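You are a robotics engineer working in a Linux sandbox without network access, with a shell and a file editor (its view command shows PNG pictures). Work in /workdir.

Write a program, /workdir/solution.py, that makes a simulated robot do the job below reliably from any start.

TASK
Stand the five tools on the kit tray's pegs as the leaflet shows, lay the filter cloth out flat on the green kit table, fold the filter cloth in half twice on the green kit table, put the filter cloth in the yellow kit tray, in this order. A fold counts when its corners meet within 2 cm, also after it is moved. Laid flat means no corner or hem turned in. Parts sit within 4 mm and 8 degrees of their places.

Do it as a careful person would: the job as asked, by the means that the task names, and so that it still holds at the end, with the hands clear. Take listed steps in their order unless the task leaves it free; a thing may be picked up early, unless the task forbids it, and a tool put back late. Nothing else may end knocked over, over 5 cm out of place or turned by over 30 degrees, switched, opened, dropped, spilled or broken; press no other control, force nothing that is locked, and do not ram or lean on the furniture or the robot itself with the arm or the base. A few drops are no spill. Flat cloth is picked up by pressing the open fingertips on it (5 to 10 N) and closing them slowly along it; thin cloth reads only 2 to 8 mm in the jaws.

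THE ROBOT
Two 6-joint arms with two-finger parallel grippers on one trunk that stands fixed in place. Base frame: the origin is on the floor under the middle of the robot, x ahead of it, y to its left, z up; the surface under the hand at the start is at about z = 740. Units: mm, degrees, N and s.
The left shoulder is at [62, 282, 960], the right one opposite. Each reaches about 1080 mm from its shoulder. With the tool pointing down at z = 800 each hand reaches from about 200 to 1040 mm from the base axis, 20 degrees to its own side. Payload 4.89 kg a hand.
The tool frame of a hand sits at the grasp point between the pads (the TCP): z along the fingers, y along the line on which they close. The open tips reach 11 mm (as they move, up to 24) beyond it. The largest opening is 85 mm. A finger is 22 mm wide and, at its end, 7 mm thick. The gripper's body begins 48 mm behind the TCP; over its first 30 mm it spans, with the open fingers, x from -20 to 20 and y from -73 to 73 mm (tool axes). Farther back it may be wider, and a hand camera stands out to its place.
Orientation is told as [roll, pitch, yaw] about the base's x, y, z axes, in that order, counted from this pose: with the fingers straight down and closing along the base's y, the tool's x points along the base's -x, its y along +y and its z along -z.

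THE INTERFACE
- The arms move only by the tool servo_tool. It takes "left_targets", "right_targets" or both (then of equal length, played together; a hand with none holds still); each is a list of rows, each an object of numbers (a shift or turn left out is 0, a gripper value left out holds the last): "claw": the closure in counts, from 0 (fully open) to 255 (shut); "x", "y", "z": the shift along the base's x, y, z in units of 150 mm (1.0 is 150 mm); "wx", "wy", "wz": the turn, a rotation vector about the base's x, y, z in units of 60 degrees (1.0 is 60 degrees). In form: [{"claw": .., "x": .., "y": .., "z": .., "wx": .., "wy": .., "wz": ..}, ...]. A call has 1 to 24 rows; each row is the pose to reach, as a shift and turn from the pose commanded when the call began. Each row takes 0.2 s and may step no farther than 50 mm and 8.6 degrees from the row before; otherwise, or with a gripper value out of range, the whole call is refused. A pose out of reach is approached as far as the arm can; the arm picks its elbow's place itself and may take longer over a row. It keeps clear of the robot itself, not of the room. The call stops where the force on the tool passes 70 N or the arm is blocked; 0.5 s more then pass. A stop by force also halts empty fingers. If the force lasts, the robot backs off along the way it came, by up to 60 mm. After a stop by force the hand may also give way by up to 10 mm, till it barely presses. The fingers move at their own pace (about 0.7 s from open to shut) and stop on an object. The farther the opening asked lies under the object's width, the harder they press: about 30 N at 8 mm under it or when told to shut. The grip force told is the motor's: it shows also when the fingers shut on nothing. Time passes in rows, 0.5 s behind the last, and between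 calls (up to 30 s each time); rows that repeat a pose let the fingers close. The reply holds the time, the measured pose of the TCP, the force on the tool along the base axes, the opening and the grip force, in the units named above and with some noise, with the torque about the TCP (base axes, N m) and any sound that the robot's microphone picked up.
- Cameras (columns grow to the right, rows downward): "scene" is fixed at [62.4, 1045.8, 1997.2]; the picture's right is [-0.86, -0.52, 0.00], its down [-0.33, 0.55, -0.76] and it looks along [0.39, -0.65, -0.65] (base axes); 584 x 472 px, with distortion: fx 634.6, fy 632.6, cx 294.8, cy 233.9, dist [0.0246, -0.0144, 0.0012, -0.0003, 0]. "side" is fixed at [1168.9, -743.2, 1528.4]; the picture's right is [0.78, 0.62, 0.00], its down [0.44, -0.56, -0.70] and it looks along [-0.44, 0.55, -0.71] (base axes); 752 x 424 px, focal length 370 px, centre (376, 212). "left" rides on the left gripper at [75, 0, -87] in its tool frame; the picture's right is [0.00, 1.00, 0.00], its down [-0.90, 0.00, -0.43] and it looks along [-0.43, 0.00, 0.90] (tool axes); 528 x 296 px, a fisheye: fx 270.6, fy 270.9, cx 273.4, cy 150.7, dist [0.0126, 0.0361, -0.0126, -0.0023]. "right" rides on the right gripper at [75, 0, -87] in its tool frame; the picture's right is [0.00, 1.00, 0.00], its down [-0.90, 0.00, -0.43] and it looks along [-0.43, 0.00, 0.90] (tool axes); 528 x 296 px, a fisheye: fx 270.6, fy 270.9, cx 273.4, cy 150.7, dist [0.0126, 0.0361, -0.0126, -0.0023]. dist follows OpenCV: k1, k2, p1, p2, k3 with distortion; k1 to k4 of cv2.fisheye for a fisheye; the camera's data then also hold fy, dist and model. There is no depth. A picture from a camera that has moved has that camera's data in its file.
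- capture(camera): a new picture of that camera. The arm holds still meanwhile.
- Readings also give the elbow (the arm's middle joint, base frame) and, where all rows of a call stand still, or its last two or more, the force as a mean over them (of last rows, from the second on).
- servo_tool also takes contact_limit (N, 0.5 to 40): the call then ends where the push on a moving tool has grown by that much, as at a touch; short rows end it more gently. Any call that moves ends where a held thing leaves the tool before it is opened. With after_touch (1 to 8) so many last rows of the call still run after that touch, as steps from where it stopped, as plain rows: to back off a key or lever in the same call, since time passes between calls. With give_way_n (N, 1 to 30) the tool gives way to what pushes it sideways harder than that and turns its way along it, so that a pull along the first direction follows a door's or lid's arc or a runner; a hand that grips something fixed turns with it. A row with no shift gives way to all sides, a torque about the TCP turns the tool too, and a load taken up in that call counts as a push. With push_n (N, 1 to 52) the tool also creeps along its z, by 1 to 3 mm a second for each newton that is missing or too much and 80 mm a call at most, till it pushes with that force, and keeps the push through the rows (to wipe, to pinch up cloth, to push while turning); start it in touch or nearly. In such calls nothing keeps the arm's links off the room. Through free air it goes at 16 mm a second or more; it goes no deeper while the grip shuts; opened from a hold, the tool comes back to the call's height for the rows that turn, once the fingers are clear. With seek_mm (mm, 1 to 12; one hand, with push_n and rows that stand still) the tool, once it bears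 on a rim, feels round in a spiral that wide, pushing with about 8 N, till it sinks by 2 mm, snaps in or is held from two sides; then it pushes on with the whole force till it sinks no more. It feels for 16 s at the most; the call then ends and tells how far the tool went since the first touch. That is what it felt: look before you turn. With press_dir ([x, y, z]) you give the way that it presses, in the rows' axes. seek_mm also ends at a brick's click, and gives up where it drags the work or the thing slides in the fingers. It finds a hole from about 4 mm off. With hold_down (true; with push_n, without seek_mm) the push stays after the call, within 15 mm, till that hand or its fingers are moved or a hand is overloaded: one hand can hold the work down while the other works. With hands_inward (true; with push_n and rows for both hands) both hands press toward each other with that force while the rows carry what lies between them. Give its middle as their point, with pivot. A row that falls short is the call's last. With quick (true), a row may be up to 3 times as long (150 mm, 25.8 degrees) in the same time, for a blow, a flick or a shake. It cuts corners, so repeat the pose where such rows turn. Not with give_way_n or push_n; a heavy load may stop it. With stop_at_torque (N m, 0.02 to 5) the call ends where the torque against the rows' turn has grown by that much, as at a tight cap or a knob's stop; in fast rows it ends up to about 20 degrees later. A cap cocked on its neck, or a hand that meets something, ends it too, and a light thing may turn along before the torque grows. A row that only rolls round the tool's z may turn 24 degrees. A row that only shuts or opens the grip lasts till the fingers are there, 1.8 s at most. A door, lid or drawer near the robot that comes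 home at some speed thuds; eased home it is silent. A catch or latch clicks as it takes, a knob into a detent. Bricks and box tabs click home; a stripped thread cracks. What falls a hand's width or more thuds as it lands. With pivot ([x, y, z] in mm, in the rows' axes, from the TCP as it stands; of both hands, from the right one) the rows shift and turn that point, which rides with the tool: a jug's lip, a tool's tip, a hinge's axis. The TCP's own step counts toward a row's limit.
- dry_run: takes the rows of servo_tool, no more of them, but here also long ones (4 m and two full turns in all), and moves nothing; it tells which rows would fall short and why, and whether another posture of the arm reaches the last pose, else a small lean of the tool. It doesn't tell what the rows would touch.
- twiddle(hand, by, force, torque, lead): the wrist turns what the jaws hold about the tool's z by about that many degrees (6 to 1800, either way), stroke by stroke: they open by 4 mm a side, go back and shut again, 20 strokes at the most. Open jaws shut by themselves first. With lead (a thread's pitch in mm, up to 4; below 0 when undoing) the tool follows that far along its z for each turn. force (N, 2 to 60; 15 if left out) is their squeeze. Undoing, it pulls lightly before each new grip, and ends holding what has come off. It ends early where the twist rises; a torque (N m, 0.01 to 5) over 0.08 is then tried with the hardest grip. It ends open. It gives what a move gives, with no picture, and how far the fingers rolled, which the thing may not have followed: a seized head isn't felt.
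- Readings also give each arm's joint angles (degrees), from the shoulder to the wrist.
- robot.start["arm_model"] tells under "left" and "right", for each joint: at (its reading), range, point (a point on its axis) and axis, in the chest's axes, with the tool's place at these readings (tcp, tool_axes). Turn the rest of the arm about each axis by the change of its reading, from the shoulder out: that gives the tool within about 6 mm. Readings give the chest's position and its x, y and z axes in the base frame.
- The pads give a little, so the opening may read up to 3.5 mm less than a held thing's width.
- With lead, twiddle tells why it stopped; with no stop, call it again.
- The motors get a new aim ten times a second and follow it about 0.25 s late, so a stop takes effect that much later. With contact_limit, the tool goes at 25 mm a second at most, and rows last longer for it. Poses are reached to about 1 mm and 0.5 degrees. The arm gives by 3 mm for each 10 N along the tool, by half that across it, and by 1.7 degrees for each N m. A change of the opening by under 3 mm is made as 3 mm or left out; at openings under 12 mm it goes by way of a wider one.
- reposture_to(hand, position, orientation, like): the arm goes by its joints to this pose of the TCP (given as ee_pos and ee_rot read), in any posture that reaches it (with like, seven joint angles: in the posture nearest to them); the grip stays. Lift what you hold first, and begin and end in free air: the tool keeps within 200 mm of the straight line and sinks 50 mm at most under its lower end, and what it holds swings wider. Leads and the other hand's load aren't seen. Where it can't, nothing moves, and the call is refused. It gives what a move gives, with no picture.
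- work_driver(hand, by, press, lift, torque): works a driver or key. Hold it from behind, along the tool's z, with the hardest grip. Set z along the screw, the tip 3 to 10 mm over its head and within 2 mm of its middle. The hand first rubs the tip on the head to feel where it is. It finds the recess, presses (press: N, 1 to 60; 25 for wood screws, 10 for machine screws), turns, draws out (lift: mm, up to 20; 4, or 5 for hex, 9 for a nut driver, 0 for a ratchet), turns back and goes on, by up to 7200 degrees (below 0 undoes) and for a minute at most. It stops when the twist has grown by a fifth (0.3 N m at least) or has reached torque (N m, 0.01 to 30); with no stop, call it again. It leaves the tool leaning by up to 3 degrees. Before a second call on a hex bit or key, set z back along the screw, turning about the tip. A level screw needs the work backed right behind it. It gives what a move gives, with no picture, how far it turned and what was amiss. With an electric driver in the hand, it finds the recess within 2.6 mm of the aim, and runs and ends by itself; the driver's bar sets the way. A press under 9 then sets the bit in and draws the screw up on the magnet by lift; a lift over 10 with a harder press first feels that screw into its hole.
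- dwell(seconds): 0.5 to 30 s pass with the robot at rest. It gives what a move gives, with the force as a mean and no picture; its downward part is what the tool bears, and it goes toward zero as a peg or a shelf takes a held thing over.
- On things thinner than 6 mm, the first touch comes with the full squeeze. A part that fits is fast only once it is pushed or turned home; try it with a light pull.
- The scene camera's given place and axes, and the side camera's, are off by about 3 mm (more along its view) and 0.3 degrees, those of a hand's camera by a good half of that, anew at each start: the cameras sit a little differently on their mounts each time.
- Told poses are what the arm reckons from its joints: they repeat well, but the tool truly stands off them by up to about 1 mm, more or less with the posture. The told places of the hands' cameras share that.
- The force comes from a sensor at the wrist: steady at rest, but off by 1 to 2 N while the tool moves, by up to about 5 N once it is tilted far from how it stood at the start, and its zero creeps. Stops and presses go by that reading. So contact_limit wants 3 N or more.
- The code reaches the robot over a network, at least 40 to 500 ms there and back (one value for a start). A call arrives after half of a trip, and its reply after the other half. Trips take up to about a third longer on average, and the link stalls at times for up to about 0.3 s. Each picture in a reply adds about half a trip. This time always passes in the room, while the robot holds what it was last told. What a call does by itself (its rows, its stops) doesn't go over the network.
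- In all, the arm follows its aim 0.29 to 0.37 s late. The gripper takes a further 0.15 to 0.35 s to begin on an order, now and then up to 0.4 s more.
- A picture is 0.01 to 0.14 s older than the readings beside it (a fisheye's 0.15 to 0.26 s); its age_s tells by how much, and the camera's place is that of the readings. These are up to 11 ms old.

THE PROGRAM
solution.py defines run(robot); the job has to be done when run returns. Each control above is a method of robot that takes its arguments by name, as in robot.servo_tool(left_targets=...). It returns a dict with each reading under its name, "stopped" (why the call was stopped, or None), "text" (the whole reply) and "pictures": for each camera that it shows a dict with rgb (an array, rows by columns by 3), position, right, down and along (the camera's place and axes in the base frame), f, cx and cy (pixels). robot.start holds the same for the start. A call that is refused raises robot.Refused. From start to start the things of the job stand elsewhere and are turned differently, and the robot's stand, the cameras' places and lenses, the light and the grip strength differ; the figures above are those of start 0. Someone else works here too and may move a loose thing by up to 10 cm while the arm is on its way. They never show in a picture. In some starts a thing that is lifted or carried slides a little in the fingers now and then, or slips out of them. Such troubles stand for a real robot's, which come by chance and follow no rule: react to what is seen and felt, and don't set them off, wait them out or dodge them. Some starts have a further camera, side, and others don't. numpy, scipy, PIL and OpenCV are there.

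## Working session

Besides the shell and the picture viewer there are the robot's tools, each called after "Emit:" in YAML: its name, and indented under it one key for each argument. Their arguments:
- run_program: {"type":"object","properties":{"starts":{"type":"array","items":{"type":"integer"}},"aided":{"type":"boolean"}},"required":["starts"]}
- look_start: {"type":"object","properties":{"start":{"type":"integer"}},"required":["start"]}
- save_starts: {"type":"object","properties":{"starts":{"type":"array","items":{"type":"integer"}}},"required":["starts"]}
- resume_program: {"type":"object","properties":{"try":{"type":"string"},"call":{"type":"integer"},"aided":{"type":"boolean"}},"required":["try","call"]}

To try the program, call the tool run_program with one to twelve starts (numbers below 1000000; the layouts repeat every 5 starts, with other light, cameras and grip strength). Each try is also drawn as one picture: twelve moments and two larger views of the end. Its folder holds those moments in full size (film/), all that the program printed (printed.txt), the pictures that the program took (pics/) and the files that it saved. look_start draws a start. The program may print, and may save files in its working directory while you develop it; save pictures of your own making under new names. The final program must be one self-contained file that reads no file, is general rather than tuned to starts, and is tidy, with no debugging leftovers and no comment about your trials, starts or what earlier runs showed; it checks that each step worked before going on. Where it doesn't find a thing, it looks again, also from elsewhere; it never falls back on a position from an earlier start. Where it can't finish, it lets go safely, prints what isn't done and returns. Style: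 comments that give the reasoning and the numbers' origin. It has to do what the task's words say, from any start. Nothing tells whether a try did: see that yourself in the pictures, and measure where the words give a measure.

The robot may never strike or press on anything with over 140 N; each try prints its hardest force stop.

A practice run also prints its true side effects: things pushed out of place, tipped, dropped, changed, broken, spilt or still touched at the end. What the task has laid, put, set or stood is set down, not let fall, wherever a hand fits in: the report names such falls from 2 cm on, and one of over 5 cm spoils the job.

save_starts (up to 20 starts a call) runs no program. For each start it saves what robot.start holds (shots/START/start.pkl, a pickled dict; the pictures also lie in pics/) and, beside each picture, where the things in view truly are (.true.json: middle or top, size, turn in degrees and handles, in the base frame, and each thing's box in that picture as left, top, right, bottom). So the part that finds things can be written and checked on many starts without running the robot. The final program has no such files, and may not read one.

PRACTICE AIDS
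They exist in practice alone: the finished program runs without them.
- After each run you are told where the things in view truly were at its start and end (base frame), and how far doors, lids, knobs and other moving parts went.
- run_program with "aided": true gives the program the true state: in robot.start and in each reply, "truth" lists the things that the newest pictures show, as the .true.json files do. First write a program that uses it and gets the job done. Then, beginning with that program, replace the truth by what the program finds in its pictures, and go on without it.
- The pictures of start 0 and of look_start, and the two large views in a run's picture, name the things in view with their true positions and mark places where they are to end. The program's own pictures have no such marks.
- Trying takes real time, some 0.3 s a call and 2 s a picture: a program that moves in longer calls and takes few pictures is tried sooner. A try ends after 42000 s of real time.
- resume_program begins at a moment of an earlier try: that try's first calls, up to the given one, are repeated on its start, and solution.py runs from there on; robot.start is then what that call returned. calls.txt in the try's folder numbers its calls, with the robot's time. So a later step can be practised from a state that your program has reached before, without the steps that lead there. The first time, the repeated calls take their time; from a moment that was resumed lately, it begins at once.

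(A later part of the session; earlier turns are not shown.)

```bash
cd /workdir && cat src/10_base.py src/20_vision.py
```

```text
import collections
import functools
import itertools

import cv2
import numpy as np
from scipy import ndimage, optimize, sparse
from scipy.sparse import csgraph
from scipy.spatial.transform import Rotation

# --------------------------------------------------------------------------
# The robot: geometry, moves and pictures.  Units: mm, degrees, N.
# --------------------------------------------------------------------------
HANDS = ("left", "right")
SIDE = {"left": 1.0, "right": -1.0}
OTHER = {"left": "right", "right": "left"}
UP = np.array([0.0, 0.0, 1.0])
TABLE_Z = 740.0
# Link lengths, as robot.start["arm_model"] gives them.
ARM_BASE = np.array([60.0, 420.0, 960.0])
UPPER_ARM, FOREARM, WRIST_SIDE, WRIST_LINK, WRIST_TO_TCP = 425.0, 392.0, 134.0, 100.0, 242.0
# The tool's axes at orientation [0, 0, 0], and the hand camera in the tool's frame.
TOOL_AXES = np.diag([-1.0, 1.0, -1.0])
CAMERA_IN_TOOL = np.array([75.0, 0.0, -87.0])
CAMERA_AXES = np.array([[0.0, 1.0, 0.0], [-0.903, 0.0, -0.43], [-0.43, 0.0, 0.903]])
MAX_GAP = 85.2


class Trouble(Exception):
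    """A step did not work out; the caller looks again and retries."""


class Beyond(Trouble):
    """A thing is out of sight or of reach, which trying again will hardly mend."""


def unit(v):
    v = np.asarray(v, float)
    return v / max(np.linalg.norm(v), 1e-9)


def dist(a, b):
    return float(np.linalg.norm(np.subtract(a, b)))


def heading(angle):
    return np.array([np.cos(np.radians(angle)), np.sin(np.radians(angle))])


def bearing(v):
    return float(np.degrees(np.arctan2(v[1], v[0])))


def left_of(v):
    return np.array([-v[1], v[0]])


def wrap(angle, period=360.0):
    return (angle + period / 2) % period - period / 2


def above(xy, height):
    """The point that lies so high over the table."""
    return np.array([xy[0], xy[1], TABLE_Z + height])


def facing(yaw, lean=0.0, toward=None):
    """Fingers down and yawed, then swung by `lean` to point toward a bearing."""
    axis = -left_of(heading(yaw if toward is None else toward))
    return (Rotation.from_rotvec(np.r_[axis, 0.0] * lean, degrees=True)
            * Rotation.from_euler("z", yaw, degrees=True))


def yawed(angle):
    return Rotation.from_euler("z", angle, degrees=True)


def yaw_of(rot):
    """A hand's yaw, read off the line on which its fingers close."""
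    return wrap(bearing(rot.apply([0.0, 1.0, 0.0])) - 90)


def between(first, second, share):
    """The pose (position, rotation) part of the way from one pose to another."""
    turn = (second[1] * first[1].inv()).as_rotvec()
    return first[0] + (second[0] - first[0]) * share, Rotation.from_rotvec(turn * share) * first[1]


def poses_along(way):
    """The poses through some waypoints, at most 25 mm and 12 degrees apart."""
    for first, second in zip(way, way[1:]):
        steps = max(dist(first[0], second[0]) / 25, np.degrees((second[1] * first[1].inv()).magnitude()) / 12)
        for share in np.linspace(0, 1, 2 + int(steps)):
            yield between(first, second, share)


def tool_axes(rot):
    return rot.as_matrix() @ TOOL_AXES


def tip_reach(gap):
    """How far the tips stand beyond the TCP: they swing on 57 mm links, 11 mm open to 24 shut."""
    return 24.0 - 57.0 + np.sqrt(57.0 ** 2 - (gap / 2 - 6.3) ** 2)


def tips_at(point, rot, gap=0.0):
    """The pose with the fingertips to both sides of a point and their lowest edge at its height."""
    axes = tool_axes(rot)
    return point + (11 * abs(axes[2, 0]) + (gap / 2 + 7) * abs(axes[2, 1])) * UP - tip_reach(gap) * axes[:, 2], rot


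def arm_base(hand):
    return ARM_BASE * [1.0, SIDE[hand], 1.0]


def outward(hand, point):
    """The bearing of a point from the arm's own base."""
    return bearing(np.asarray(point)[:2] - arm_base(hand)[:2])


def posture(hand, pos, rot):
    """The wrist's middle, the way in which the link behind it points, and the bearing of the arm's plane."""
    along = tool_axes(rot)[:, 2]
    wrist = pos - WRIST_TO_TCP * along
    aside = np.degrees(np.arcsin(min(WRIST_SIDE / dist(wrist[:2], arm_base(hand)[:2]), 1.0)))
    plane = outward(hand, wrist) + SIDE[hand] * aside
    return wrist, np.cross(along, np.r_[heading(plane + 90), 0.0]), plane


def reach_margin(hand, pos, rot):
    """By how many mm the arm, elbow up, is short of being stretched; below 0 if it can't get there."""
    axes, base = tool_axes(rot), arm_base(hand)
    wrist, link, plane = posture(hand, pos, rot)
    roll = np.degrees(np.arctan2(link @ axes[:, 1], -link @ axes[:, 0]))
    # Stay 20 degrees off the wrist's singularity and inside the last joint's 175 degrees.
    if dist(wrist[:2], base[:2]) < 2 * WRIST_SIDE or np.linalg.norm(link) < 0.34 or abs(roll) > 168:
        return -1000.0
    joint = wrist - WRIST_LINK * unit(link) - base
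    return UPPER_ARM + FOREARM - float(np.hypot(joint[:2] @ heading(plane), joint[2]))


def within_reach(hand, pos, rot, margin=6.0):
    """The rotation, leaned away from the arm's base by as little as it takes to reach pos."""
    axis = np.r_[-left_of(heading(outward(hand, pos))), 0.0]
    leaning = (Rotation.from_rotvec(axis * lean, degrees=True) * rot for lean in range(0, 70, 2))
    return next((r for r in leaning if reach_margin(hand, pos, r) > margin), rot)


def hand_spheres(pos, rot, gap):
    """Centres and radii of spheres that stand for fingers, links, body, camera and wrist."""
    tip, half = tip_reach(gap), gap / 2
    finger = [(6, half + 3.5, tip - 4, 5), (6, half + 6, tip - 22, 8), (4, half + 12, tip - 42, 14),
              (0, half / 2 + 36, -48, 18), (0, 42, -72, 22)]
    parts = np.array([(sx * x, sy * y, z, r) for x, y, z, r in finger for sx in (1, -1) for sy in (1, -1)]
                     + [(0, 0, -70, 22), (0, 0, -115, 40), (82, 0, -101, 26)] + [(0, 0, z, 44) for z in (-165, -220, -270)])
    return pos + parts[:, :3] @ tool_axes(rot).T, parts[:, 3]


def arms_apart(left, right, gap=MAX_GAP):
    """The least distance between the arms at two poses; the wrist's housings are 80 mm thick."""
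    spheres = []
    for hand, (pos, rot) in zip(HANDS, (left, right)):
        centres, radii = hand_spheres(pos, rot, gap)
        wrist, link, plane = posture(hand, pos, rot)
        housings = wrist + np.array([(50, 0), (100, 0), (130, 0), (100, 67), (100, 134)]) @ [
            -unit(link), np.r_[SIDE[hand] * heading(plane + 90), 0.0]]
        spheres.append((np.vstack([centres, housings]), np.r_[radii, [42.0] * len(housings)]))
    (first, first_radii), (second, second_radii) = spheres
    return float((np.linalg.norm(first[:, None] - second, axis=-1) - first_radii[:, None] - second_radii).min())


class Rig:
    """The two arms, commanded in absolute poses."""

    def __init__(self, robot):
        self.robot = robot
        self.state = robot.start
        # Rows count from the pose last commanded, so that is kept here.
        self.aim = {hand: (self.pos(hand), self.rot(hand)) for hand in HANDS}
        self.mount_error = {hand: np.zeros(6) for hand in HANDS}

    def pos(self, hand):
        return np.array(self.state[hand + "_ee_pos"], float)

    def rot(self, hand):
        return Rotation.from_euler("xyz", self.state[hand + "_ee_rot"], degrees=True)

    def gap(self, hand):
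        return float(self.state[hand + "_finger_gap"])

    def squeeze(self, hand):
        return float(self.state[hand + "_grasp_force"])

    def force(self, hand):
        return np.array(self.state[hand + "_contact_force"], float)

    def picture(self, hand):
        return Picture(self.robot.capture(camera=hand)["pictures"][hand], self.gap(hand), self.mount_error[hand])

    def play(self, rows, **options):
        """Run rows of (position, rotation, opening or None) per hand; gives why they stopped, or None."""
        for first in range(0, len(next(iter(rows.values()))), 24):
            targets = {}
            for hand, poses in rows.items():
                origin, turned = self.aim[hand]
                targets[hand + "_targets"] = part = []
                for pos, rot, gap in poses[first:first + 24]:
                    step = np.r_[(pos - origin) / 150.0, (rot * turned.inv()).as_rotvec(degrees=True) / 60.0]
                    part.append(dict(zip(("x", "y", "z", "wx", "wy", "wz"), map(float, step))))
                    if gap is not None:
                        part[-1]["claw"] = float(np.clip(255.0 * (1.0 - gap / MAX_GAP), 0.0, 255.0))
            try:
                self.state = self.robot.servo_tool(**targets, **options)
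            except self.robot.Refused as refusal:
                raise Trouble(f"a move was refused: {refusal}") from refusal
            stopped = self.state["stopped"]
            for hand, poses in rows.items():
                pos, rot, _ = poses[first:first + 24][-1]
                # After a stop, a press or a row that fell short, the robot aims at where it stands.
                miss = dist(pos, self.pos(hand)) + 60 * (rot * self.rot(hand).inv()).magnitude()
                give = 1.5 + 0.6 * np.linalg.norm(self.force(hand))
                lost = self.state["stopped"] or miss > give or "push_n" in options
                self.aim[hand] = (self.pos(hand), self.rot(hand)) if lost else (pos, rot)
                if miss > 15 and "push_n" not in options:
                    stopped = stopped or f"the {hand} hand fell short"
            if stopped:
                return stopped
        return None

    def closest(self, paths):
        """How near the arms come to each other on their way, as far as that is under 100 mm."""
        count = max(map(len, paths.values()))
        stages = list(zip(*([self.aim[hand], *paths.get(hand, [self.aim[hand]] * count)] for hand in HANDS)))
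        least = 100.0
        for first, second in zip(stages, stages[1:]):
            for share in np.linspace(1, 0, 1 + int(max(dist(a[0], b[0]) for a, b in zip(first, second)) / 35), endpoint=False):
                left, right = (between(a, b, share) for a, b in zip(first, second))
                if dist(left[0][:2], right[0][:2]) < 400:
                    least = min(least, arms_apart(left, right))
        return least

    def follow(self, paths, speed=240.0, gap=None, **options):
        """Take each hand through its (position, rotation) waypoints, the hands in step."""
        if self.closest(paths) < min(arms_apart(*map(self.aim.get, HANDS)) - 2, 0.0):
            raise Trouble("the arms would touch each other")
        rows = {hand: [] for hand in paths}
        last = {hand: self.aim[hand] for hand in paths}
        most_turn = 24.0 if options.get("quick") else 8.2
        for stage in zip(*paths.values()):
            goals = {hand: (np.asarray(pos, float), rot) for hand, (pos, rot) in zip(paths, stage)}
            count = int(np.ceil(max(max(dist(pos, last[hand][0]) / (0.2 * speed),
                                        np.degrees((rot * last[hand][1].inv()).magnitude()) / most_turn)
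                                    for hand, (pos, rot) in goals.items()) - 1e-6))
            for hand, goal in goals.items():
                rows[hand] += [(*between(last[hand], goal, i / count), gap) for i in range(1, count + 1)]
            last = goals
        rows = {hand: poses or [(*last[hand], gap)] for hand, poses in rows.items()}
        return self.play(rows, **options)

    def move(self, hand, pos, rot=None, **options):
        return self.follow({hand: [(pos, self.aim[hand][1] if rot is None else rot)]}, **options)

    def shift(self, hand, by, **options):
        return self.move(hand, self.aim[hand][0] + by, **options)

    def jaws(self, gaps):
        """Open or shut fingers; such a row lasts until they are there."""
        self.play({hand: [(*self.aim[hand], gap)] for hand, gap in gaps.items()})


# --------------------------------------------------------------------------
# Seeing: only the hand cameras are used, since the others stand anywhere.
# --------------------------------------------------------------------------
HIDDEN, GREEN, BLUE, ORANGE, YELLOW, DARK, GREY, BEIGE = range(8)
TABLE_RGB = np.array([92.0, 162.0, 132.0])


class Picture:
    """A hand camera's picture, with the camera's model and a colour class for each pixel."""

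    def __init__(self, data, gap, mount_error=np.zeros(6)):
        self.rgb = np.ascontiguousarray(data["rgb"], dtype=np.uint8)
        self.told_origin = np.array(data["position"], float)
        self.told_axes = np.array([data["right"], data["down"], data["along"]], float)
        self.focal = np.array([data["f"], data.get("fy", data["f"])], float)
        self.centre = np.array([data["cx"], data["cy"]], float)
        # The lens as a table: a ray's angle off the axis against its radius in the picture.
        self.angles = np.linspace(0.0, 1.45, 400)
        k = np.array(data.get("dist", np.zeros(5)), float)
        if data.get("model") == "fisheye":
            self.radii = self.angles * np.polyval([k[3], k[2], k[1], k[0], 1.0], self.angles ** 2)
        else:
            flat = np.tan(self.angles)
            self.radii = np.maximum.accumulate(flat * np.polyval([k[-1], k[1], k[0], 1.0], flat ** 2))
        self.remount(mount_error)
        self.tint = self._balanced()
        self.classes = self._classified(gap)

    def remount(self, error):
        """Correct the told pose by a shift (mm) and a turn (degrees) in the camera's own axes."""
        self.origin = self.told_origin + error[:3] @ self.told_axes
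        self.axes = Rotation.from_rotvec(error[3:], degrees=True).as_matrix() @ self.told_axes

    def _pixels(self, local):
        side = np.maximum(np.hypot(local[..., 0], local[..., 1]), 1e-9)
        radius = np.interp(np.arctan2(side, local[..., 2]), self.angles, self.radii)
        return local[..., :2] * (radius / side)[..., None] * self.focal + self.centre

    def project(self, points):
        """Pixels of base-frame points; those beside or behind the camera land outside the picture."""
        return self._pixels((np.asarray(points, float) - self.origin) @ self.axes.T)

    def rays(self, pixels):
        flat = (np.asarray(pixels, float) - self.centre) / self.focal
        radius = np.maximum(np.linalg.norm(flat, axis=-1), 1e-9)
        angle = np.interp(radius, self.radii, self.angles)
        return np.concatenate([flat * (np.sin(angle) / radius)[..., None], np.cos(angle)[..., None]], -1) @ self.axes

    def on_level(self, pixels, height):
        """Where the rays through these pixels meet the level so high over the table."""
        rays = self.rays(pixels)
        length = (TABLE_Z + height - self.origin[2]) / np.minimum(rays[..., 2], -1e-3)
        return (self.origin + rays * length[..., None])[..., :2]

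    def sample(self, image, points, smooth=False):
        """The image's values at a grid of base-frame points; 0 outside the picture."""
        return cv2.remap(image, self.project(points).astype(np.float32), None,
                         cv2.INTER_LINEAR if smooth else cv2.INTER_NEAREST)

    def _balanced(self):
        """Exposure and colour cast are taken out by scaling the table top to its usual green."""
        soft = cv2.GaussianBlur(self.rgb.astype(np.float32), (0, 0), 0.7)
        r, g, b = np.moveaxis(soft, -1, 0)
        table = (g > 1.25 * r) & (g > 1.03 * b) & (b > 1.05 * r) & (g > 50)
        if table.sum() < 1500:
            return soft
        lit = table & (g >= np.median(g[table]))
        gain = TABLE_RGB / np.median(soft[lit], axis=0)
        # Cameras also differ in saturation, which is no cast: the cast is put right only in part.
        return soft * (gain[1] * np.clip(gain / gain[1], 0.88, 1.14) ** 0.5).astype(np.float32)

    def _classified(self, gap):
        r, g, b = np.moveaxis(self.tint, -1, 0)
        classes = np.where((r > 1.04 * b) | (g > 175), BEIGE, GREY).astype(np.uint8)
        classes[(b < 0.5 * g) & (r > 0.9 * g)] = YELLOW
        classes[(g > 1.22 * r) & (g > 0.95 * b)] = GREEN
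        classes[(self.tint.max(axis=-1) < 50) | ((self.tint.max(axis=-1) < 74) & (g - r < 25))] = DARK
        classes[(r > 1.55 * g + 8) & (r > b)] = ORANGE
        classes[(b > 1.12 * g + 8) & (b > 1.45 * r + 8)] = BLUE
        # The fingers: pad, its bracket and the link down to the body, as (x, from y, to y, z).
        tip = tip_reach(gap)
        half = gap / 2
        levels = [(13, half - 2.5, half + 10.5, tip + 2), (14, half - 2.5, half + 18, tip - 18),
                  (15, half - 2.5, half + 22, tip - 38), (20, half - 2, half + 33, tip - 47), (20, 8, half / 2 + 50, -52)]
        for sign, pair in itertools.product((1, -1), zip(levels, levels[1:])):
            corners = np.array([(sx * x, sign * y, z) for x, *ys, z in pair for y in ys for sx in (1, -1)])
            pixels = self._pixels((corners - CAMERA_IN_TOOL) @ CAMERA_AXES.T)
            cv2.fillConvexPoly(classes, cv2.convexHull(np.round(pixels).astype(np.int32)), HIDDEN)
        return classes

    def patches(self, colours, least):
        """The pixels (column, row) of each patch of these colours, the largest first."""
        mask = cv2.morphologyEx(np.isin(self.classes, colours).astype(np.uint8), cv2.MORPH_OPEN, np.ones((3, 3)))
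        _, labels, stats, _ = cv2.connectedComponentsWithStats(mask)
        order = 1 + np.argsort(-stats[1:, cv2.CC_STAT_AREA])
        return [np.argwhere(labels == i)[:, ::-1] for i in order if stats[i, cv2.CC_STAT_AREA] >= least]


def loft(*levels):
    """A solid as rings of points, from (height, half length, half width, corner radius) levels."""
    angle = np.radians(np.concatenate([np.linspace(0.01, 89.99, 6) + 90 * i for i in range(4)]))
    way = np.stack([np.cos(angle), np.sin(angle)], -1)
    return np.array([np.c_[np.sign(way) * [a - r, b - r] + way * r, np.full(len(way), z)] for z, a, b, r in levels])


def resting(rings, place):
    """Rotation and foot of a solid on the table.

    A place is (x, y, yaw); that of a fallen tool goes on with its tilt, its spin and how high it is propped up.
    """
    x, y, yaw, tilt, spin, propped = np.r_[place, 0.0, 0.0, 0.0][:6]
    rot = Rotation.from_euler("ZYZ", [yaw, tilt, spin], degrees=True).as_matrix()
    return rot, np.array([x, y, TABLE_Z + abs(propped) - (rings @ rot[2]).min()])


def silhouette(picture, rings):
    """A solid's outline, filled, at twice the picture's resolution, and the colour classes there."""
    pixels = picture.project(rings)
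    size = picture.classes.shape[::-1]
    low = np.clip(np.floor(pixels.min(axis=(0, 1))).astype(int) - 6, 0, np.subtract(size, 1))
    high = np.clip(np.ceil(pixels.max(axis=(0, 1))).astype(int) + 7, low + 1, size)
    classes = cv2.resize(picture.classes[low[1]:high[1], low[0]:high[0]], None, fx=2, fy=2,
                         interpolation=cv2.INTER_NEAREST)
    mask = np.zeros_like(classes)
    fine = np.round(((pixels - low) * 2 + 0.5) * 8).astype(np.int32)
    for i in range(len(fine) - 1):
        cv2.fillConvexPoly(mask, cv2.convexHull(fine[i:i + 2].reshape(-1, 2)), 1, shift=3)
    return mask, classes


def class_counts(mask, classes):
    return cv2.calcHist([classes], [0], mask, [8], [0, 8]).ravel()


def climb(score, start, steps, rounds):
    """Maximise by trying steps along each axis, halving them each round."""
    best = np.array(start, float)
    value = score(best)
    for scale in 0.5 ** np.arange(rounds):
        for _ in range(8):
            before = value
            for step in np.diag(steps)[np.flatnonzero(steps)] * scale:
                for trial in (best + step, best - step):
                    trial_value = score(trial)
                    if trial_value > value:
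                        best, value = trial, trial_value
                        break
            if value == before:
                break
    return best


class Thing:
    """A rigid thing that is known by its shape and its colours."""

    def __init__(self, name, rings, colours, marks):
        self.name = name
        self.rings = rings
        self.height = rings[-1, 0, 2]
        self.half = rings.max(axis=(0, 1))[:2]
        self.round = abs(rings[-1, :, 0].max() - rings[-1, :, 1].max()) < 1
        self.colours = list(colours)
        # Marks: (colours, least share of the outline that they fill).
        self.marks = marks
        self.weights = np.full(8, -0.5)
        self.weights[[HIDDEN, GREEN]] = 0.0, -1.0
        self.weights[self.colours] = 1.0
        self.place = None

    def solid(self, place, floor=0.0):
        rot, foot = resting(self.rings, place)
        return self.rings @ rot.T + foot + floor * UP

    def fit(self, pictures, place, step=8.0, rounds=6, floor=0.0):
        """The place nearby at which the outline covers most of the thing's colours and least else."""
        def score(trial):
            solid = self.solid(trial, floor)
            return sum(class_counts(*silhouette(picture, solid)) @ self.weights for picture in pictures)
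        spin = 0.0 if self.round else min(3.0, 60.0 / self.half.max())
        steps = [1.0, 1.0, spin] if len(place) == 3 else [1.0, 1.0, 1.0, 0.5, spin, 0.5 * (len(pictures) > 1)]
        return climb(score, place, step * np.array(steps), rounds)

    def match(self, pictures, solid, marks=()):
        """Near 1 where the thing's colours fill this solid's outlines and end there; 0 or less if not."""
        inside, around = np.zeros(8), np.zeros(8)
        for picture in pictures:
            mask, classes = silhouette(picture, solid)
            inside += class_counts(mask, classes)
            around += class_counts(cv2.dilate(mask, np.ones((19, 19))) - cv2.dilate(mask, np.ones((7, 7))), classes)
        inside[HIDDEN] = around[HIDDEN] = 0.0
        if inside.sum() < 800 or any(inside[colours].sum() < share * inside.sum() for colours, share in marks):
            return 0.0
        return inside[self.colours].sum() / inside.sum() - around[self.colours].sum() / max(around.sum(), 1.0)


class Tool(Thing):
    """A tool, with the height at which it is gripped and its width there."""

    def __init__(self, name, levels, colours, marks, grip_height, grip_width, soft=False):
        # All tools begin with the same socket, 37 mm wide and 32 mm high.
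        levels = [level if len(level) == 4 else (*level, level[1], level[1]) for level in [(0, 18.6), (32, 18.3), *levels]]
        super().__init__(name, loft(*levels), colours, marks)
        self.grip_height = grip_height
        self.grip_width = grip_width
        self.soft = soft

    def opening(self, width):
        """The opening to ask for; a full squeeze would press a rubber socket oval, too narrow for its peg."""
        return width - 2.7 if self.soft else 0.0


def make_tools():
    """The tools in the leaflet's order, which is also that of their pegs from left to right.

    The shapes are measured from side views; a flat mouth lies along the tool's own x.
    """
    return [
        Tool("crevice tool", [(57, 16.8, 5, 5), (135, 14.8, 4.6, 4.5)], [DARK], [([DARK], 0.7)], 108, 14),
        Tool("blower cone", [(78, 7.2), (104, 4.8)], [ORANGE], [([ORANGE], 0.6)], 100, 15),
        Tool("dusting brush", [(52, 25), (76, 27.3)], [DARK, BEIGE], [([DARK], 0.15), ([BEIGE], 0.15)], 70, 54),
        Tool("stepped adaptor", [(34, 16), (50, 15.7), (52, 13.5), (66, 13.2), (68, 11), (82, 10.8)],
             [BLUE, DARK], [([BLUE], 0.55)], 60, 34, soft=True),
        Tool("upholstery tool", [(52, 23, 13, 10), (74, 32, 8.5, 4)], [GREY, ORANGE, DARK],
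             [([GREY, ORANGE], 0.35), ([GREY], 0.15)], 78, 29),
    ]
```

```bash
cd /workdir && cat src/30_world.py
```

```text
# --------------------------------------------------------------------------
# The bench: what stands where, and how the hands get about without touching it.
# --------------------------------------------------------------------------
# The tray's own x points from the cloth's compartment to the pegs; measured from close pictures.
PEGS = np.array([(113.0, y) for y in (100.0, 55.7, 2.0, -51.4, -97.3)])
PEG_TOP, TRAY_FLOOR, TRAY_WALL = 25.5, 4.0, 30.0
COMPARTMENT = np.array([-43.0, 0.0])
# The green mat ends this far short of the table's edge.
RIM = 4.0
# Places from which the hands look over the table (TCP x, y, height), nearest first.
LOOKOUTS = [{"left": (730, 200, 290), "right": (730, -420, 290)},
            {"left": (770, 380, 270), "right": (700, -90, 270)},
            {"left": (690, 40, 250), "right": (770, -560, 270)}]
PARKED = {"left": (above((580, 460), 250), facing(0)), "right": (above((600, -520), 250), facing(0))}
# All of the table top that the arms can reach, as a grid.
GRID_STEP = 6.0
GRID = np.stack(np.meshgrid(np.arange(480, 1200, GRID_STEP), np.arange(-860, 660, GRID_STEP), indexing="ij"), -1)


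def level(points, height):
    """Points of the table top, raised to a height."""
    points = np.asarray(points, float)
    return np.concatenate([points, np.full(points.shape[:-1] + (1,), TABLE_Z + height)], -1)


def from_frame(place, points):
    ahead = heading(place[2])
    return np.asarray(place[:2]) + np.asarray(points) @ np.array([ahead, left_of(ahead)])


def box_distance(place, half, points):
    """Distance of points from a rectangle on the table, or a disc if `half` is one number; negative inside."""
    if np.ndim(half) == 0:
        return np.linalg.norm(points - np.asarray(place[:2]), axis=-1) - half
    ahead = heading(place[2])
    beyond = np.abs((points - np.asarray(place[:2])) @ np.array([ahead, left_of(ahead)]).T) - half
    return np.linalg.norm(np.maximum(beyond, 0.0), axis=-1) + np.minimum(beyond.max(axis=-1), 0.0)


def clearance(obstacles, centres, radii):
    """The least distance between spheres and upright boxes (place, half size, height)."""
    least = 1000.0
    for place, half, height in obstacles:
        aside = box_distance(place, half, centres[:, :2])
        over = centres[:, 2] - TABLE_Z - height
        apart = np.hypot(np.maximum(aside, 0), np.maximum(over, 0)) + np.minimum(np.maximum(aside, over), 0)
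        least = min(least, float((apart - radii).min()))
    return least


def find_peg(picture, guess, reach=9.0):
    """The middle of the peg top near a guess, or None.  The top is a bright disc, 27 mm wide."""
    span = np.arange(-reach - 20, reach + 20.1, 0.5)
    patch = np.asarray(guess) + np.stack(np.meshgrid(span, span, indexing="ij"), -1)
    light = picture.sample(np.ascontiguousarray(picture.tint[..., 1]), level(patch, PEG_TOP), smooth=True)
    yellow = picture.sample(picture.classes, level(patch, PEG_TOP)) == YELLOW
    radius = np.hypot(*np.meshgrid(*[np.arange(-18, 18.1, 0.5)] * 2))
    disc, ring = radius < 13, (radius > 15) & (radius < 18)
    contrast = cv2.filter2D(np.log(light + 20), -1, disc / disc.sum() - ring / ring.sum())
    contrast[cv2.filter2D(yellow.astype(np.float32), -1, (radius < 15) / (radius < 15).sum()) < 0.97] = 0
    contrast[np.linalg.norm(patch - guess, axis=-1) > reach] = 0
    peak = np.unravel_index(contrast.argmax(), contrast.shape)
    if contrast[peak] < 0.1:
        return None
    # Along each ray the top ends where it first gets a tenth darker; a circle is fitted to these ends.
    ways = np.array([heading(a) for a in range(0, 360, 6)])
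    radii = np.arange(8, 19, 0.2)
    rays = ndimage.map_coordinates(light, np.moveaxis(peak + 2 * ways[:, None] * radii[:, None], -1, 0), order=1)
    darker = rays < 0.9 * np.median(rays[:, :8])
    ends = (ways * radii[darker.argmax(axis=1)][:, None])[darker.any(axis=1)]
    if len(ends) < 30:
        return None
    circle = optimize.least_squares(lambda c: np.linalg.norm(ends - c[:2], axis=1) - c[2], [0, 0, 13.5],
                                    loss="soft_l1", f_scale=0.5)
    good = 11.5 < circle.x[2] < 16 and np.median(np.abs(circle.fun)) < 0.8
    return patch[peak] + circle.x[:2] if good else None


class Bench:
    """What is known of the table and the things on it."""

    def __init__(self, rig):
        self.rig = rig
        self.tools = make_tools()
        self.tray = Thing("kit tray", loft((0, 157, 127, 2), (TRAY_WALL, 157, 127, 2)), [YELLOW], [([YELLOW], 0.3)])
        self.bin = Thing("cloth bin", loft((0, 110, 135, 2), (45, 110, 135, 2)), [BLUE], [([BLUE], 0.2)])
        self.front = None
        self.top = None
        self.green = np.zeros(GRID.shape[:2], bool)
        self.heap = None
        self.gauged = False

    # ---- getting about ----

    def obstacles(self, but=None):
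        boxes = [] if self.heap is None else [self.heap]
        for thing in [self.tray, self.bin, *self.tools]:
            if thing is but or thing.place is None:
                continue
            if thing not in self.tools:
                for side in np.array([(1, 0), (-1, 0), (0, 1), (0, -1)]):
                    wall = np.r_[from_frame(thing.place, side * (thing.half - 3)), thing.place[2]]
                    boxes.append((wall, np.where(side, 3.0, thing.half), thing.height))
                if thing is self.tray:
                    row = np.r_[from_frame(thing.place, (PEGS[0, 0], 0)), thing.place[2]]
                    boxes.append((row, thing.half - (PEGS[0, 0], 0), PEG_TOP))
            elif len(thing.place) == 3:
                boxes.append((thing.place, thing.half[0] if thing.round else thing.half, thing.height + TRAY_FLOOR))
            else:
                middle = from_frame(thing.place, [thing.height / 2, 0])
                boxes.append((np.r_[middle, thing.place[2]], np.array([thing.height / 2, thing.half[0]]), 56.0))
        return boxes

    def room(self, points, but=None):
        """How far points of the table top are from the nearest thing."""
        boxes = [(box.place, box.half, 0) for box in (self.tray, self.bin) if box.place is not None]
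        return np.min([box_distance(place, half, np.asarray(points)) for place, half, _ in boxes + self.obstacles(but)], axis=0)

    def route(self, hand, pos, rot, lowest=0.0):
        """Waypoints to a pose: up, across at the lowest height that clears everything, and down."""
        start, turned = self.rig.aim[hand]
        pos = np.asarray(pos, float)
        middle = (start + pos) / 2
        # The wrist must not roll through its end stop, which lies opposite the arm's own bearing.
        rolls = [wrap(bearing(tool_axes(r)[:, 1]) - 90 - outward(hand, p) - 10 * SIDE[hand])
                 for p, r in ((start, turned), (pos, rot))]
        if abs(rolls[0] - rolls[1]) > 150:
            halfway = facing(outward(hand, middle) + 10 * SIDE[hand] + np.mean(rolls))
        else:
            halfway = between((start, turned), (pos, rot), 0.5)[1]
        obstacles, gap = self.obstacles(), self.rig.gap(hand)
        for height in np.arange(max(lowest, 70.0), max(lowest, 190.0) + 1, 20.0):
            way = [(above(p, max(p[2] - TABLE_Z, height)), r) for p, r in ((start, turned), (middle, halfway), (pos, rot))]
            if all(clearance(obstacles, *hand_spheres(p, r, gap)) > 14 for p, r in poses_along(way)):
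                break
        return [(p, within_reach(hand, p, r, 3.0)) for p, r in way] + [(pos, rot)]

    def low_way(self, start, goal, tool):
        """Spots, 24 mm apart, that lead a tool round the other things and keep it off the table's edge."""
        radius = min(tool.half.max(), 28.0)
        inland = ndimage.distance_transform_edt(self.top) * GRID_STEP
        toll = 1 + np.clip(130 - inland, 0, None) ** 2 / 500 + 500.0 * (GRID[..., 0] > max(start[0], goal[0]) + 60)
        for place, half, height in self.obstacles(but=tool):
            apart = box_distance(place, half, GRID) - radius
            toll += (height / 45) ** 2 * (np.clip(40 - apart, 0, 35) ** 2 / 700 + 8.0 * (apart < 6))
        index = np.arange(toll.size).reshape(toll.shape)
        pairs = [(index[:-1], index[1:]), (index[:, :-1], index[:, 1:]),
                 (index[:-1, :-1], index[1:, 1:]), (index[:-1, 1:], index[1:, :-1])]
        first, second = (np.concatenate([pair[i].ravel() for pair in pairs]) for i in (0, 1))
        cells, toll = GRID.reshape(-1, 2), toll.ravel()
        cost = np.linalg.norm(cells[first] - cells[second], axis=1) * (toll[first] + toll[second])
        here, there = (np.linalg.norm(cells - p[:2], axis=1).argmin() for p in (start, goal))
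        graph = sparse.coo_matrix((cost, (first, second)), shape=(len(cells), len(cells)))
        _, onward = csgraph.dijkstra(graph, directed=False, indices=there, return_predecessors=True)
        way = [here]
        while way[-1] != there:
            way.append(onward[way[-1]])
        line = ndimage.uniform_filter1d(np.vstack([start[:2], start[:2], cells[way[1:-1]], goal, goal]), 3, axis=0)
        run = np.r_[0.0, np.linalg.norm(np.diff(line, axis=0), axis=1).cumsum()]
        marks = np.linspace(0.0, run[-1], 2 + int(run[-1] / 24))
        return np.stack([np.interp(marks, run, column) for column in line.T], -1)

    def travel(self, goals, gap=None, lowest=0.0):
        """Take empty hands to poses."""
        goals = {hand: goal for hand, goal in goals.items()
                 if dist(goal[0], self.rig.aim[hand][0]) > 0.3 or (goal[1] * self.rig.aim[hand][1].inv()).magnitude() > 0.01}
        routes = {hand: self.route(hand, *goal, lowest) for hand, goal in goals.items()}
        if len(routes) == 2 and self.rig.closest(routes) < 20:
            in_turn = [{hand: way + way[-1:] * len(way) if hand == first else [self.rig.aim[hand]] * len(way) + way
                        for hand, way in routes.items()} for first in HANDS]
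            routes = max(routes, *in_turn, key=lambda paths: round(self.rig.closest(paths)))
        stopped = routes and self.rig.follow(routes, gap=gap)
        if stopped:
            raise Trouble(stopped)

    def park(self, hand):
        self.travel({hand: PARKED[hand]})

    def travel_alone(self, hand, pos, rot, gap=MAX_GAP, lowest=0.0):
        """Take one hand to a pose and the other out of its way."""
        other = OTHER[hand]
        if dist(self.rig.aim[other][0][:2], pos[:2]) < 300 and dist(self.rig.aim[hand][0][:2], pos[:2]) < 250:
            self.park(other)
        self.travel({hand: (pos, rot), other: PARKED[other]}, gap, lowest)

    # ---- finding things ----

    def look_over(self, count):
        """Pictures of the table from so many lookouts per hand."""
        pictures = []
        for spots in LOOKOUTS[:count]:
            self.travel({hand: (above(spot, spot[2]), facing(0, -10)) for hand, spot in spots.items()}, MAX_GAP, 190)
            pictures += [self.rig.picture(hand) for hand in HANDS]
        return pictures

    def survey(self, count=2):
        """Find the table's outline, the tray, the bin and the tools afresh."""
        pictures = self.look_over(count)
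        seen = np.array([picture.sample(picture.classes, level(GRID, 0)) for picture in pictures])
        self.green |= ndimage.binary_opening((seen == GREEN).any(axis=0), iterations=2)
        labels, _ = ndimage.label(self.green)
        cells = np.argwhere(labels == 1 + np.bincount(labels.ravel(), minlength=2)[1:].argmax())
        if len(cells) < 2000:
            raise Trouble("the green table is not in sight")
        hull = cv2.convexHull(cells[:, ::-1].astype(np.int32))
        self.top = cv2.fillConvexPoly(np.zeros(labels.shape, np.uint8), hull, 1) > 0
        # The mat begins, on average, half a cell before its first cell.
        middle = np.abs(GRID[0, :, 1] + 100) < 300
        self.front = float(np.mean(GRID[self.top.argmax(axis=0)[middle], 0, 0])) - RIM - GRID_STEP / 2
        self.bin.place = self.find_box(self.bin, pictures)
        tray = self.find_box(self.tray, pictures)
        if tray is None:
            raise Trouble("the kit tray is not in sight")
        if tray is not self.tray.place:
            self.tray.place, self.gauged = tray, False
        for tool in self.tools:
            tool.place = self.find_tool(tool, pictures)
        self.heap = self.find_heap(pictures)
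        return pictures

    def find_heap(self, pictures):
        """A box round the heaped cloth: beige that hides the table, nearer to the bin than the leaflet is."""
        seen = np.array([picture.sample(picture.classes, level(GRID, 30.0)) for picture in pictures])
        covered = (seen == BEIGE).any(axis=0) & ~np.isin(seen, [GREEN, BLUE]).any(axis=0) & self.top
        labels, count = ndimage.label(ndimage.binary_opening(covered, iterations=2))
        patches = [cells for cells in (GRID[labels == i + 1] for i in range(count)) if len(cells) > 120]
        if not patches or self.bin.place is None:
            return None
        cells = min(patches, key=lambda cells: dist(cells.mean(axis=0), self.bin.place[:2]))
        middle, size, yaw = cv2.minAreaRect(cells.astype(np.float32))
        return np.r_[middle, yaw], np.array(size) / 2, 90.0

    def find_box(self, box, pictures, keep=0.93):
        """A box covers the cells at which no picture shows the table, neither at its foot nor at its rim."""
        seen = np.array([p.sample(p.classes, level(GRID, h)) for p in pictures for h in (0.0, box.height)])
        table = (seen == GREEN).any(axis=0)
        coloured = np.isin(seen, box.colours).any(axis=0) & ~table & self.top
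        labels, _ = ndimage.label(ndimage.binary_closing(coloured, iterations=2))
        cells = GRID[labels == 1 + np.bincount(labels.ravel(), minlength=2)[1:].argmax()]
        if len(cells) < 300:
            return None
        middle, _, yaw = cv2.minAreaRect(cells.astype(np.float32))
        near = np.linalg.norm(GRID - middle, axis=-1) < 300
        points, votes = GRID[near], (1.0 * coloured - table)[near]

        def score(place):
            return np.clip(0.5 - box_distance(place, box.half, points) / GRID_STEP, 0, 1) @ votes
        place = max((climb(score, [*middle, yaw + turn], [16, 16, 8], 6) for turn in (0, 90)), key=score)
        # A box that is seen only in part fits in more ways than one: it stays where it was if that fits as well.
        if box.place is not None and score(box.place) > keep * score(place):
            return box.place
        return np.r_[place[:2], wrap(place[2], 180)]

    def candidates(self, tool, pictures, heights):
        """Patches of the table over which, at these heights, the pictures show only the tool's colours."""
        seen = np.array([picture.sample(picture.classes, level(GRID, h)) for picture in pictures for h in heights])
        # One cell's leeway, as the cameras are off by a few mm and the crevice tool is thin.
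        fitting = ndimage.binary_dilation(np.isin(seen, tool.colours), np.ones((1, 3, 3))).sum(axis=0)
        likely = (fitting >= 0.8 * (seen != HIDDEN).sum(axis=0)) & np.isin(seen, tool.marks[0][0]).any(axis=0)
        likely &= self.top & (np.linalg.norm(np.abs(GRID) - ARM_BASE[:2], axis=-1) < 1150)
        if BLUE in tool.colours and self.bin.place is not None:
            likely &= box_distance(self.bin.place, self.bin.half, GRID) > 12
        labels, count = ndimage.label(likely)
        patches = [GRID[labels == i + 1] for i in range(count)]
        return sorted((cells for cells in patches if 3 <= len(cells) <= 500), key=len, reverse=True)[:6]

    def floor(self, xy):
        """The height of what a thing stands on there."""
        for box, height in ((self.tray, TRAY_FLOOR), (self.bin, 8.0)):
            if box.place is not None and box_distance(box.place, box.half, np.asarray(xy[:2])) < 0:
                return height
        return 0.0

    def find_tool(self, tool, pictures):
        """The place, standing or fallen, that explains the pictures best; None if none does."""
        def tried(guess, rounds):
            floor = self.floor(guess)
            views = sorted((p for p in pictures if p.sample(p.classes, level([[guess[:2]]], 20))[0, 0] != HIDDEN),
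                           key=lambda p: dist(p.origin, above(guess, 0)))[:2]
            place = tool.fit(views, guess, rounds=rounds, floor=floor)
            solid = tool.solid(place, floor)
            # A sliver that peeps out from behind a finger proves nothing.
            shown = max((np.mean(p.sample(p.classes, solid) != HIDDEN) for p in views), default=0.0)
            return tool.match(views, solid, tool.marks) * min(shown / 0.7, 1.0), place

        if tool.place is not None:
            quality, place = tried(tool.place, 5)
            if quality > 0.8:
                return place
        found = [] if tool.place is None else [(quality, place)]
        found += [tried([*cells.mean(axis=0), yaw], 3)
                  for cells in self.candidates(tool, pictures, tool.height * np.array([0.15, 0.45, 0.75]))
                  for yaw in ((0,) if tool.round else (0, 90))]
        quality, place = max(found, key=lambda item: item[0], default=(0.0, None))
        if quality < 0.8:
            for cells in self.candidates(tool, pictures, [18.0]):
                middle = cells.mean(axis=0)
                lengthwise = bearing(np.linalg.svd(cells - middle, full_matrices=False)[2][0])
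                for turn in (0, 90, 180, 270) if len(cells) > 25 else ():
                    foot = middle - 0.45 * tool.height * heading(lengthwise + turn)
                    worth, fallen = tried([*foot, lengthwise + turn, 90, 90, 0], 3)
                    found.append((worth - 0.05, fallen))
            quality, place = max(found, key=lambda item: item[0], default=(0.0, None))
        return tried(place, 6)[1] if quality > 0.6 else None

    def gauge_tray(self):
        """Place the tray by its pegs, seen with the wrist at three rolls.

        The camera's mounting error turns with the wrist and the pegs don't, so both come out.
        """
        in_tray = sum(tool.place is not None and self.floor(tool.place) == TRAY_FLOOR for tool in self.tools)
        height = 190 if in_tray else 120
        for flip in (0, 180):
            place = self.tray.place + [0, 0, flip]
            sights = []
            for roll in (-80, 0, 90):
                pos = above(from_frame(place, PEGS[2]) + 25 * heading(self.tray.place[2] + roll), height)
                self.travel_alone("right", pos, within_reach("right", pos, facing(self.tray.place[2] + roll)))
                picture = self.rig.picture("right")
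                for peg in PEGS:
                    found = find_peg(picture, from_frame(place, peg), 14.0)
                    if found is not None:
                        sights.append((picture, picture.project(above(found, PEG_TOP)), peg))
            if len(sights) >= max(len(PEGS) - in_tray, 1):
                break
        else:
            raise Trouble("the pegs are not in sight")
        # How far the tray's yaw and the mounting error may be off; the latter, once found, stays as it is.
        known = self.rig.mount_error["right"]
        spread = np.r_[2.0, np.repeat([2.0, 0.2], 3) * (0.1 if known.any() else 1.0)]

        def misfit(unknown):
            errors = [(unknown[2:] - np.r_[place[2], known]) / spread]
            for picture, pixel, peg in sights:
                picture.remount(unknown[3:])
                errors.append((picture.on_level(pixel, PEG_TOP) - from_frame(unknown[:3], peg)) / 0.4)
            return np.concatenate(errors)
        solved = optimize.least_squares(misfit, np.r_[place, np.zeros(6)], loss="soft_l1").x
        self.tray.place, self.rig.mount_error["right"] = solved[:3], solved[3:]
        self.gauged = True

    def gauge_box(self, box):
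        """Place the tray or the bin anew, by two views from above it."""
        hand, pictures = "left" if box.place[1] > 0 else "right", []
        for aside in (70, -70):
            pos = above((min(box.place[0], 800.0), box.place[1] + aside), 260)
            self.travel({hand: (pos, within_reach(hand, pos, facing(0)))}, 0.0)
            pictures.append(self.rig.picture(hand))
        found = self.find_box(box, pictures, keep=0.985)
        box.place = box.place if found is None else found

    def follow_boxes(self, pictures):
        """Find the tray or the bin again if the table shows where it stood."""
        for box in (self.tray, self.bin):
            if box.place is not None:
                cells = level(GRID[box_distance(box.place, box.half, GRID) < -8][None], 0)
                if np.any([picture.sample(picture.classes, cells) == GREEN for picture in pictures], axis=0).sum() > 25:
                    self.gauge_box(box)

    def gauge_front(self, picture):
        """Place the table's front edge more finely, by a picture from above it."""
        xs, ys = self.front + np.arange(-15, 25, 0.5), picture.origin[1] + np.arange(-200, 201, 5.0)
        seen = picture.sample(picture.classes, level(np.stack(np.meshgrid(xs, ys, indexing="ij"), -1), 0))
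        plain = (seen[0] != HIDDEN) & (seen[0] != GREEN) & (seen[-10:] == GREEN).all(axis=0)
        if plain.sum() > 10:
            self.front = float(np.median(xs[(seen[:, plain] == GREEN).argmax(axis=0)])) - RIM

    def peg(self, tool):
        return from_frame(self.tray.place, PEGS[self.tools.index(tool)])

    def on_peg(self, tool):
        return tool.place is not None and len(tool.place) == 3 and dist(tool.place[:2], self.peg(tool)) < 12
```

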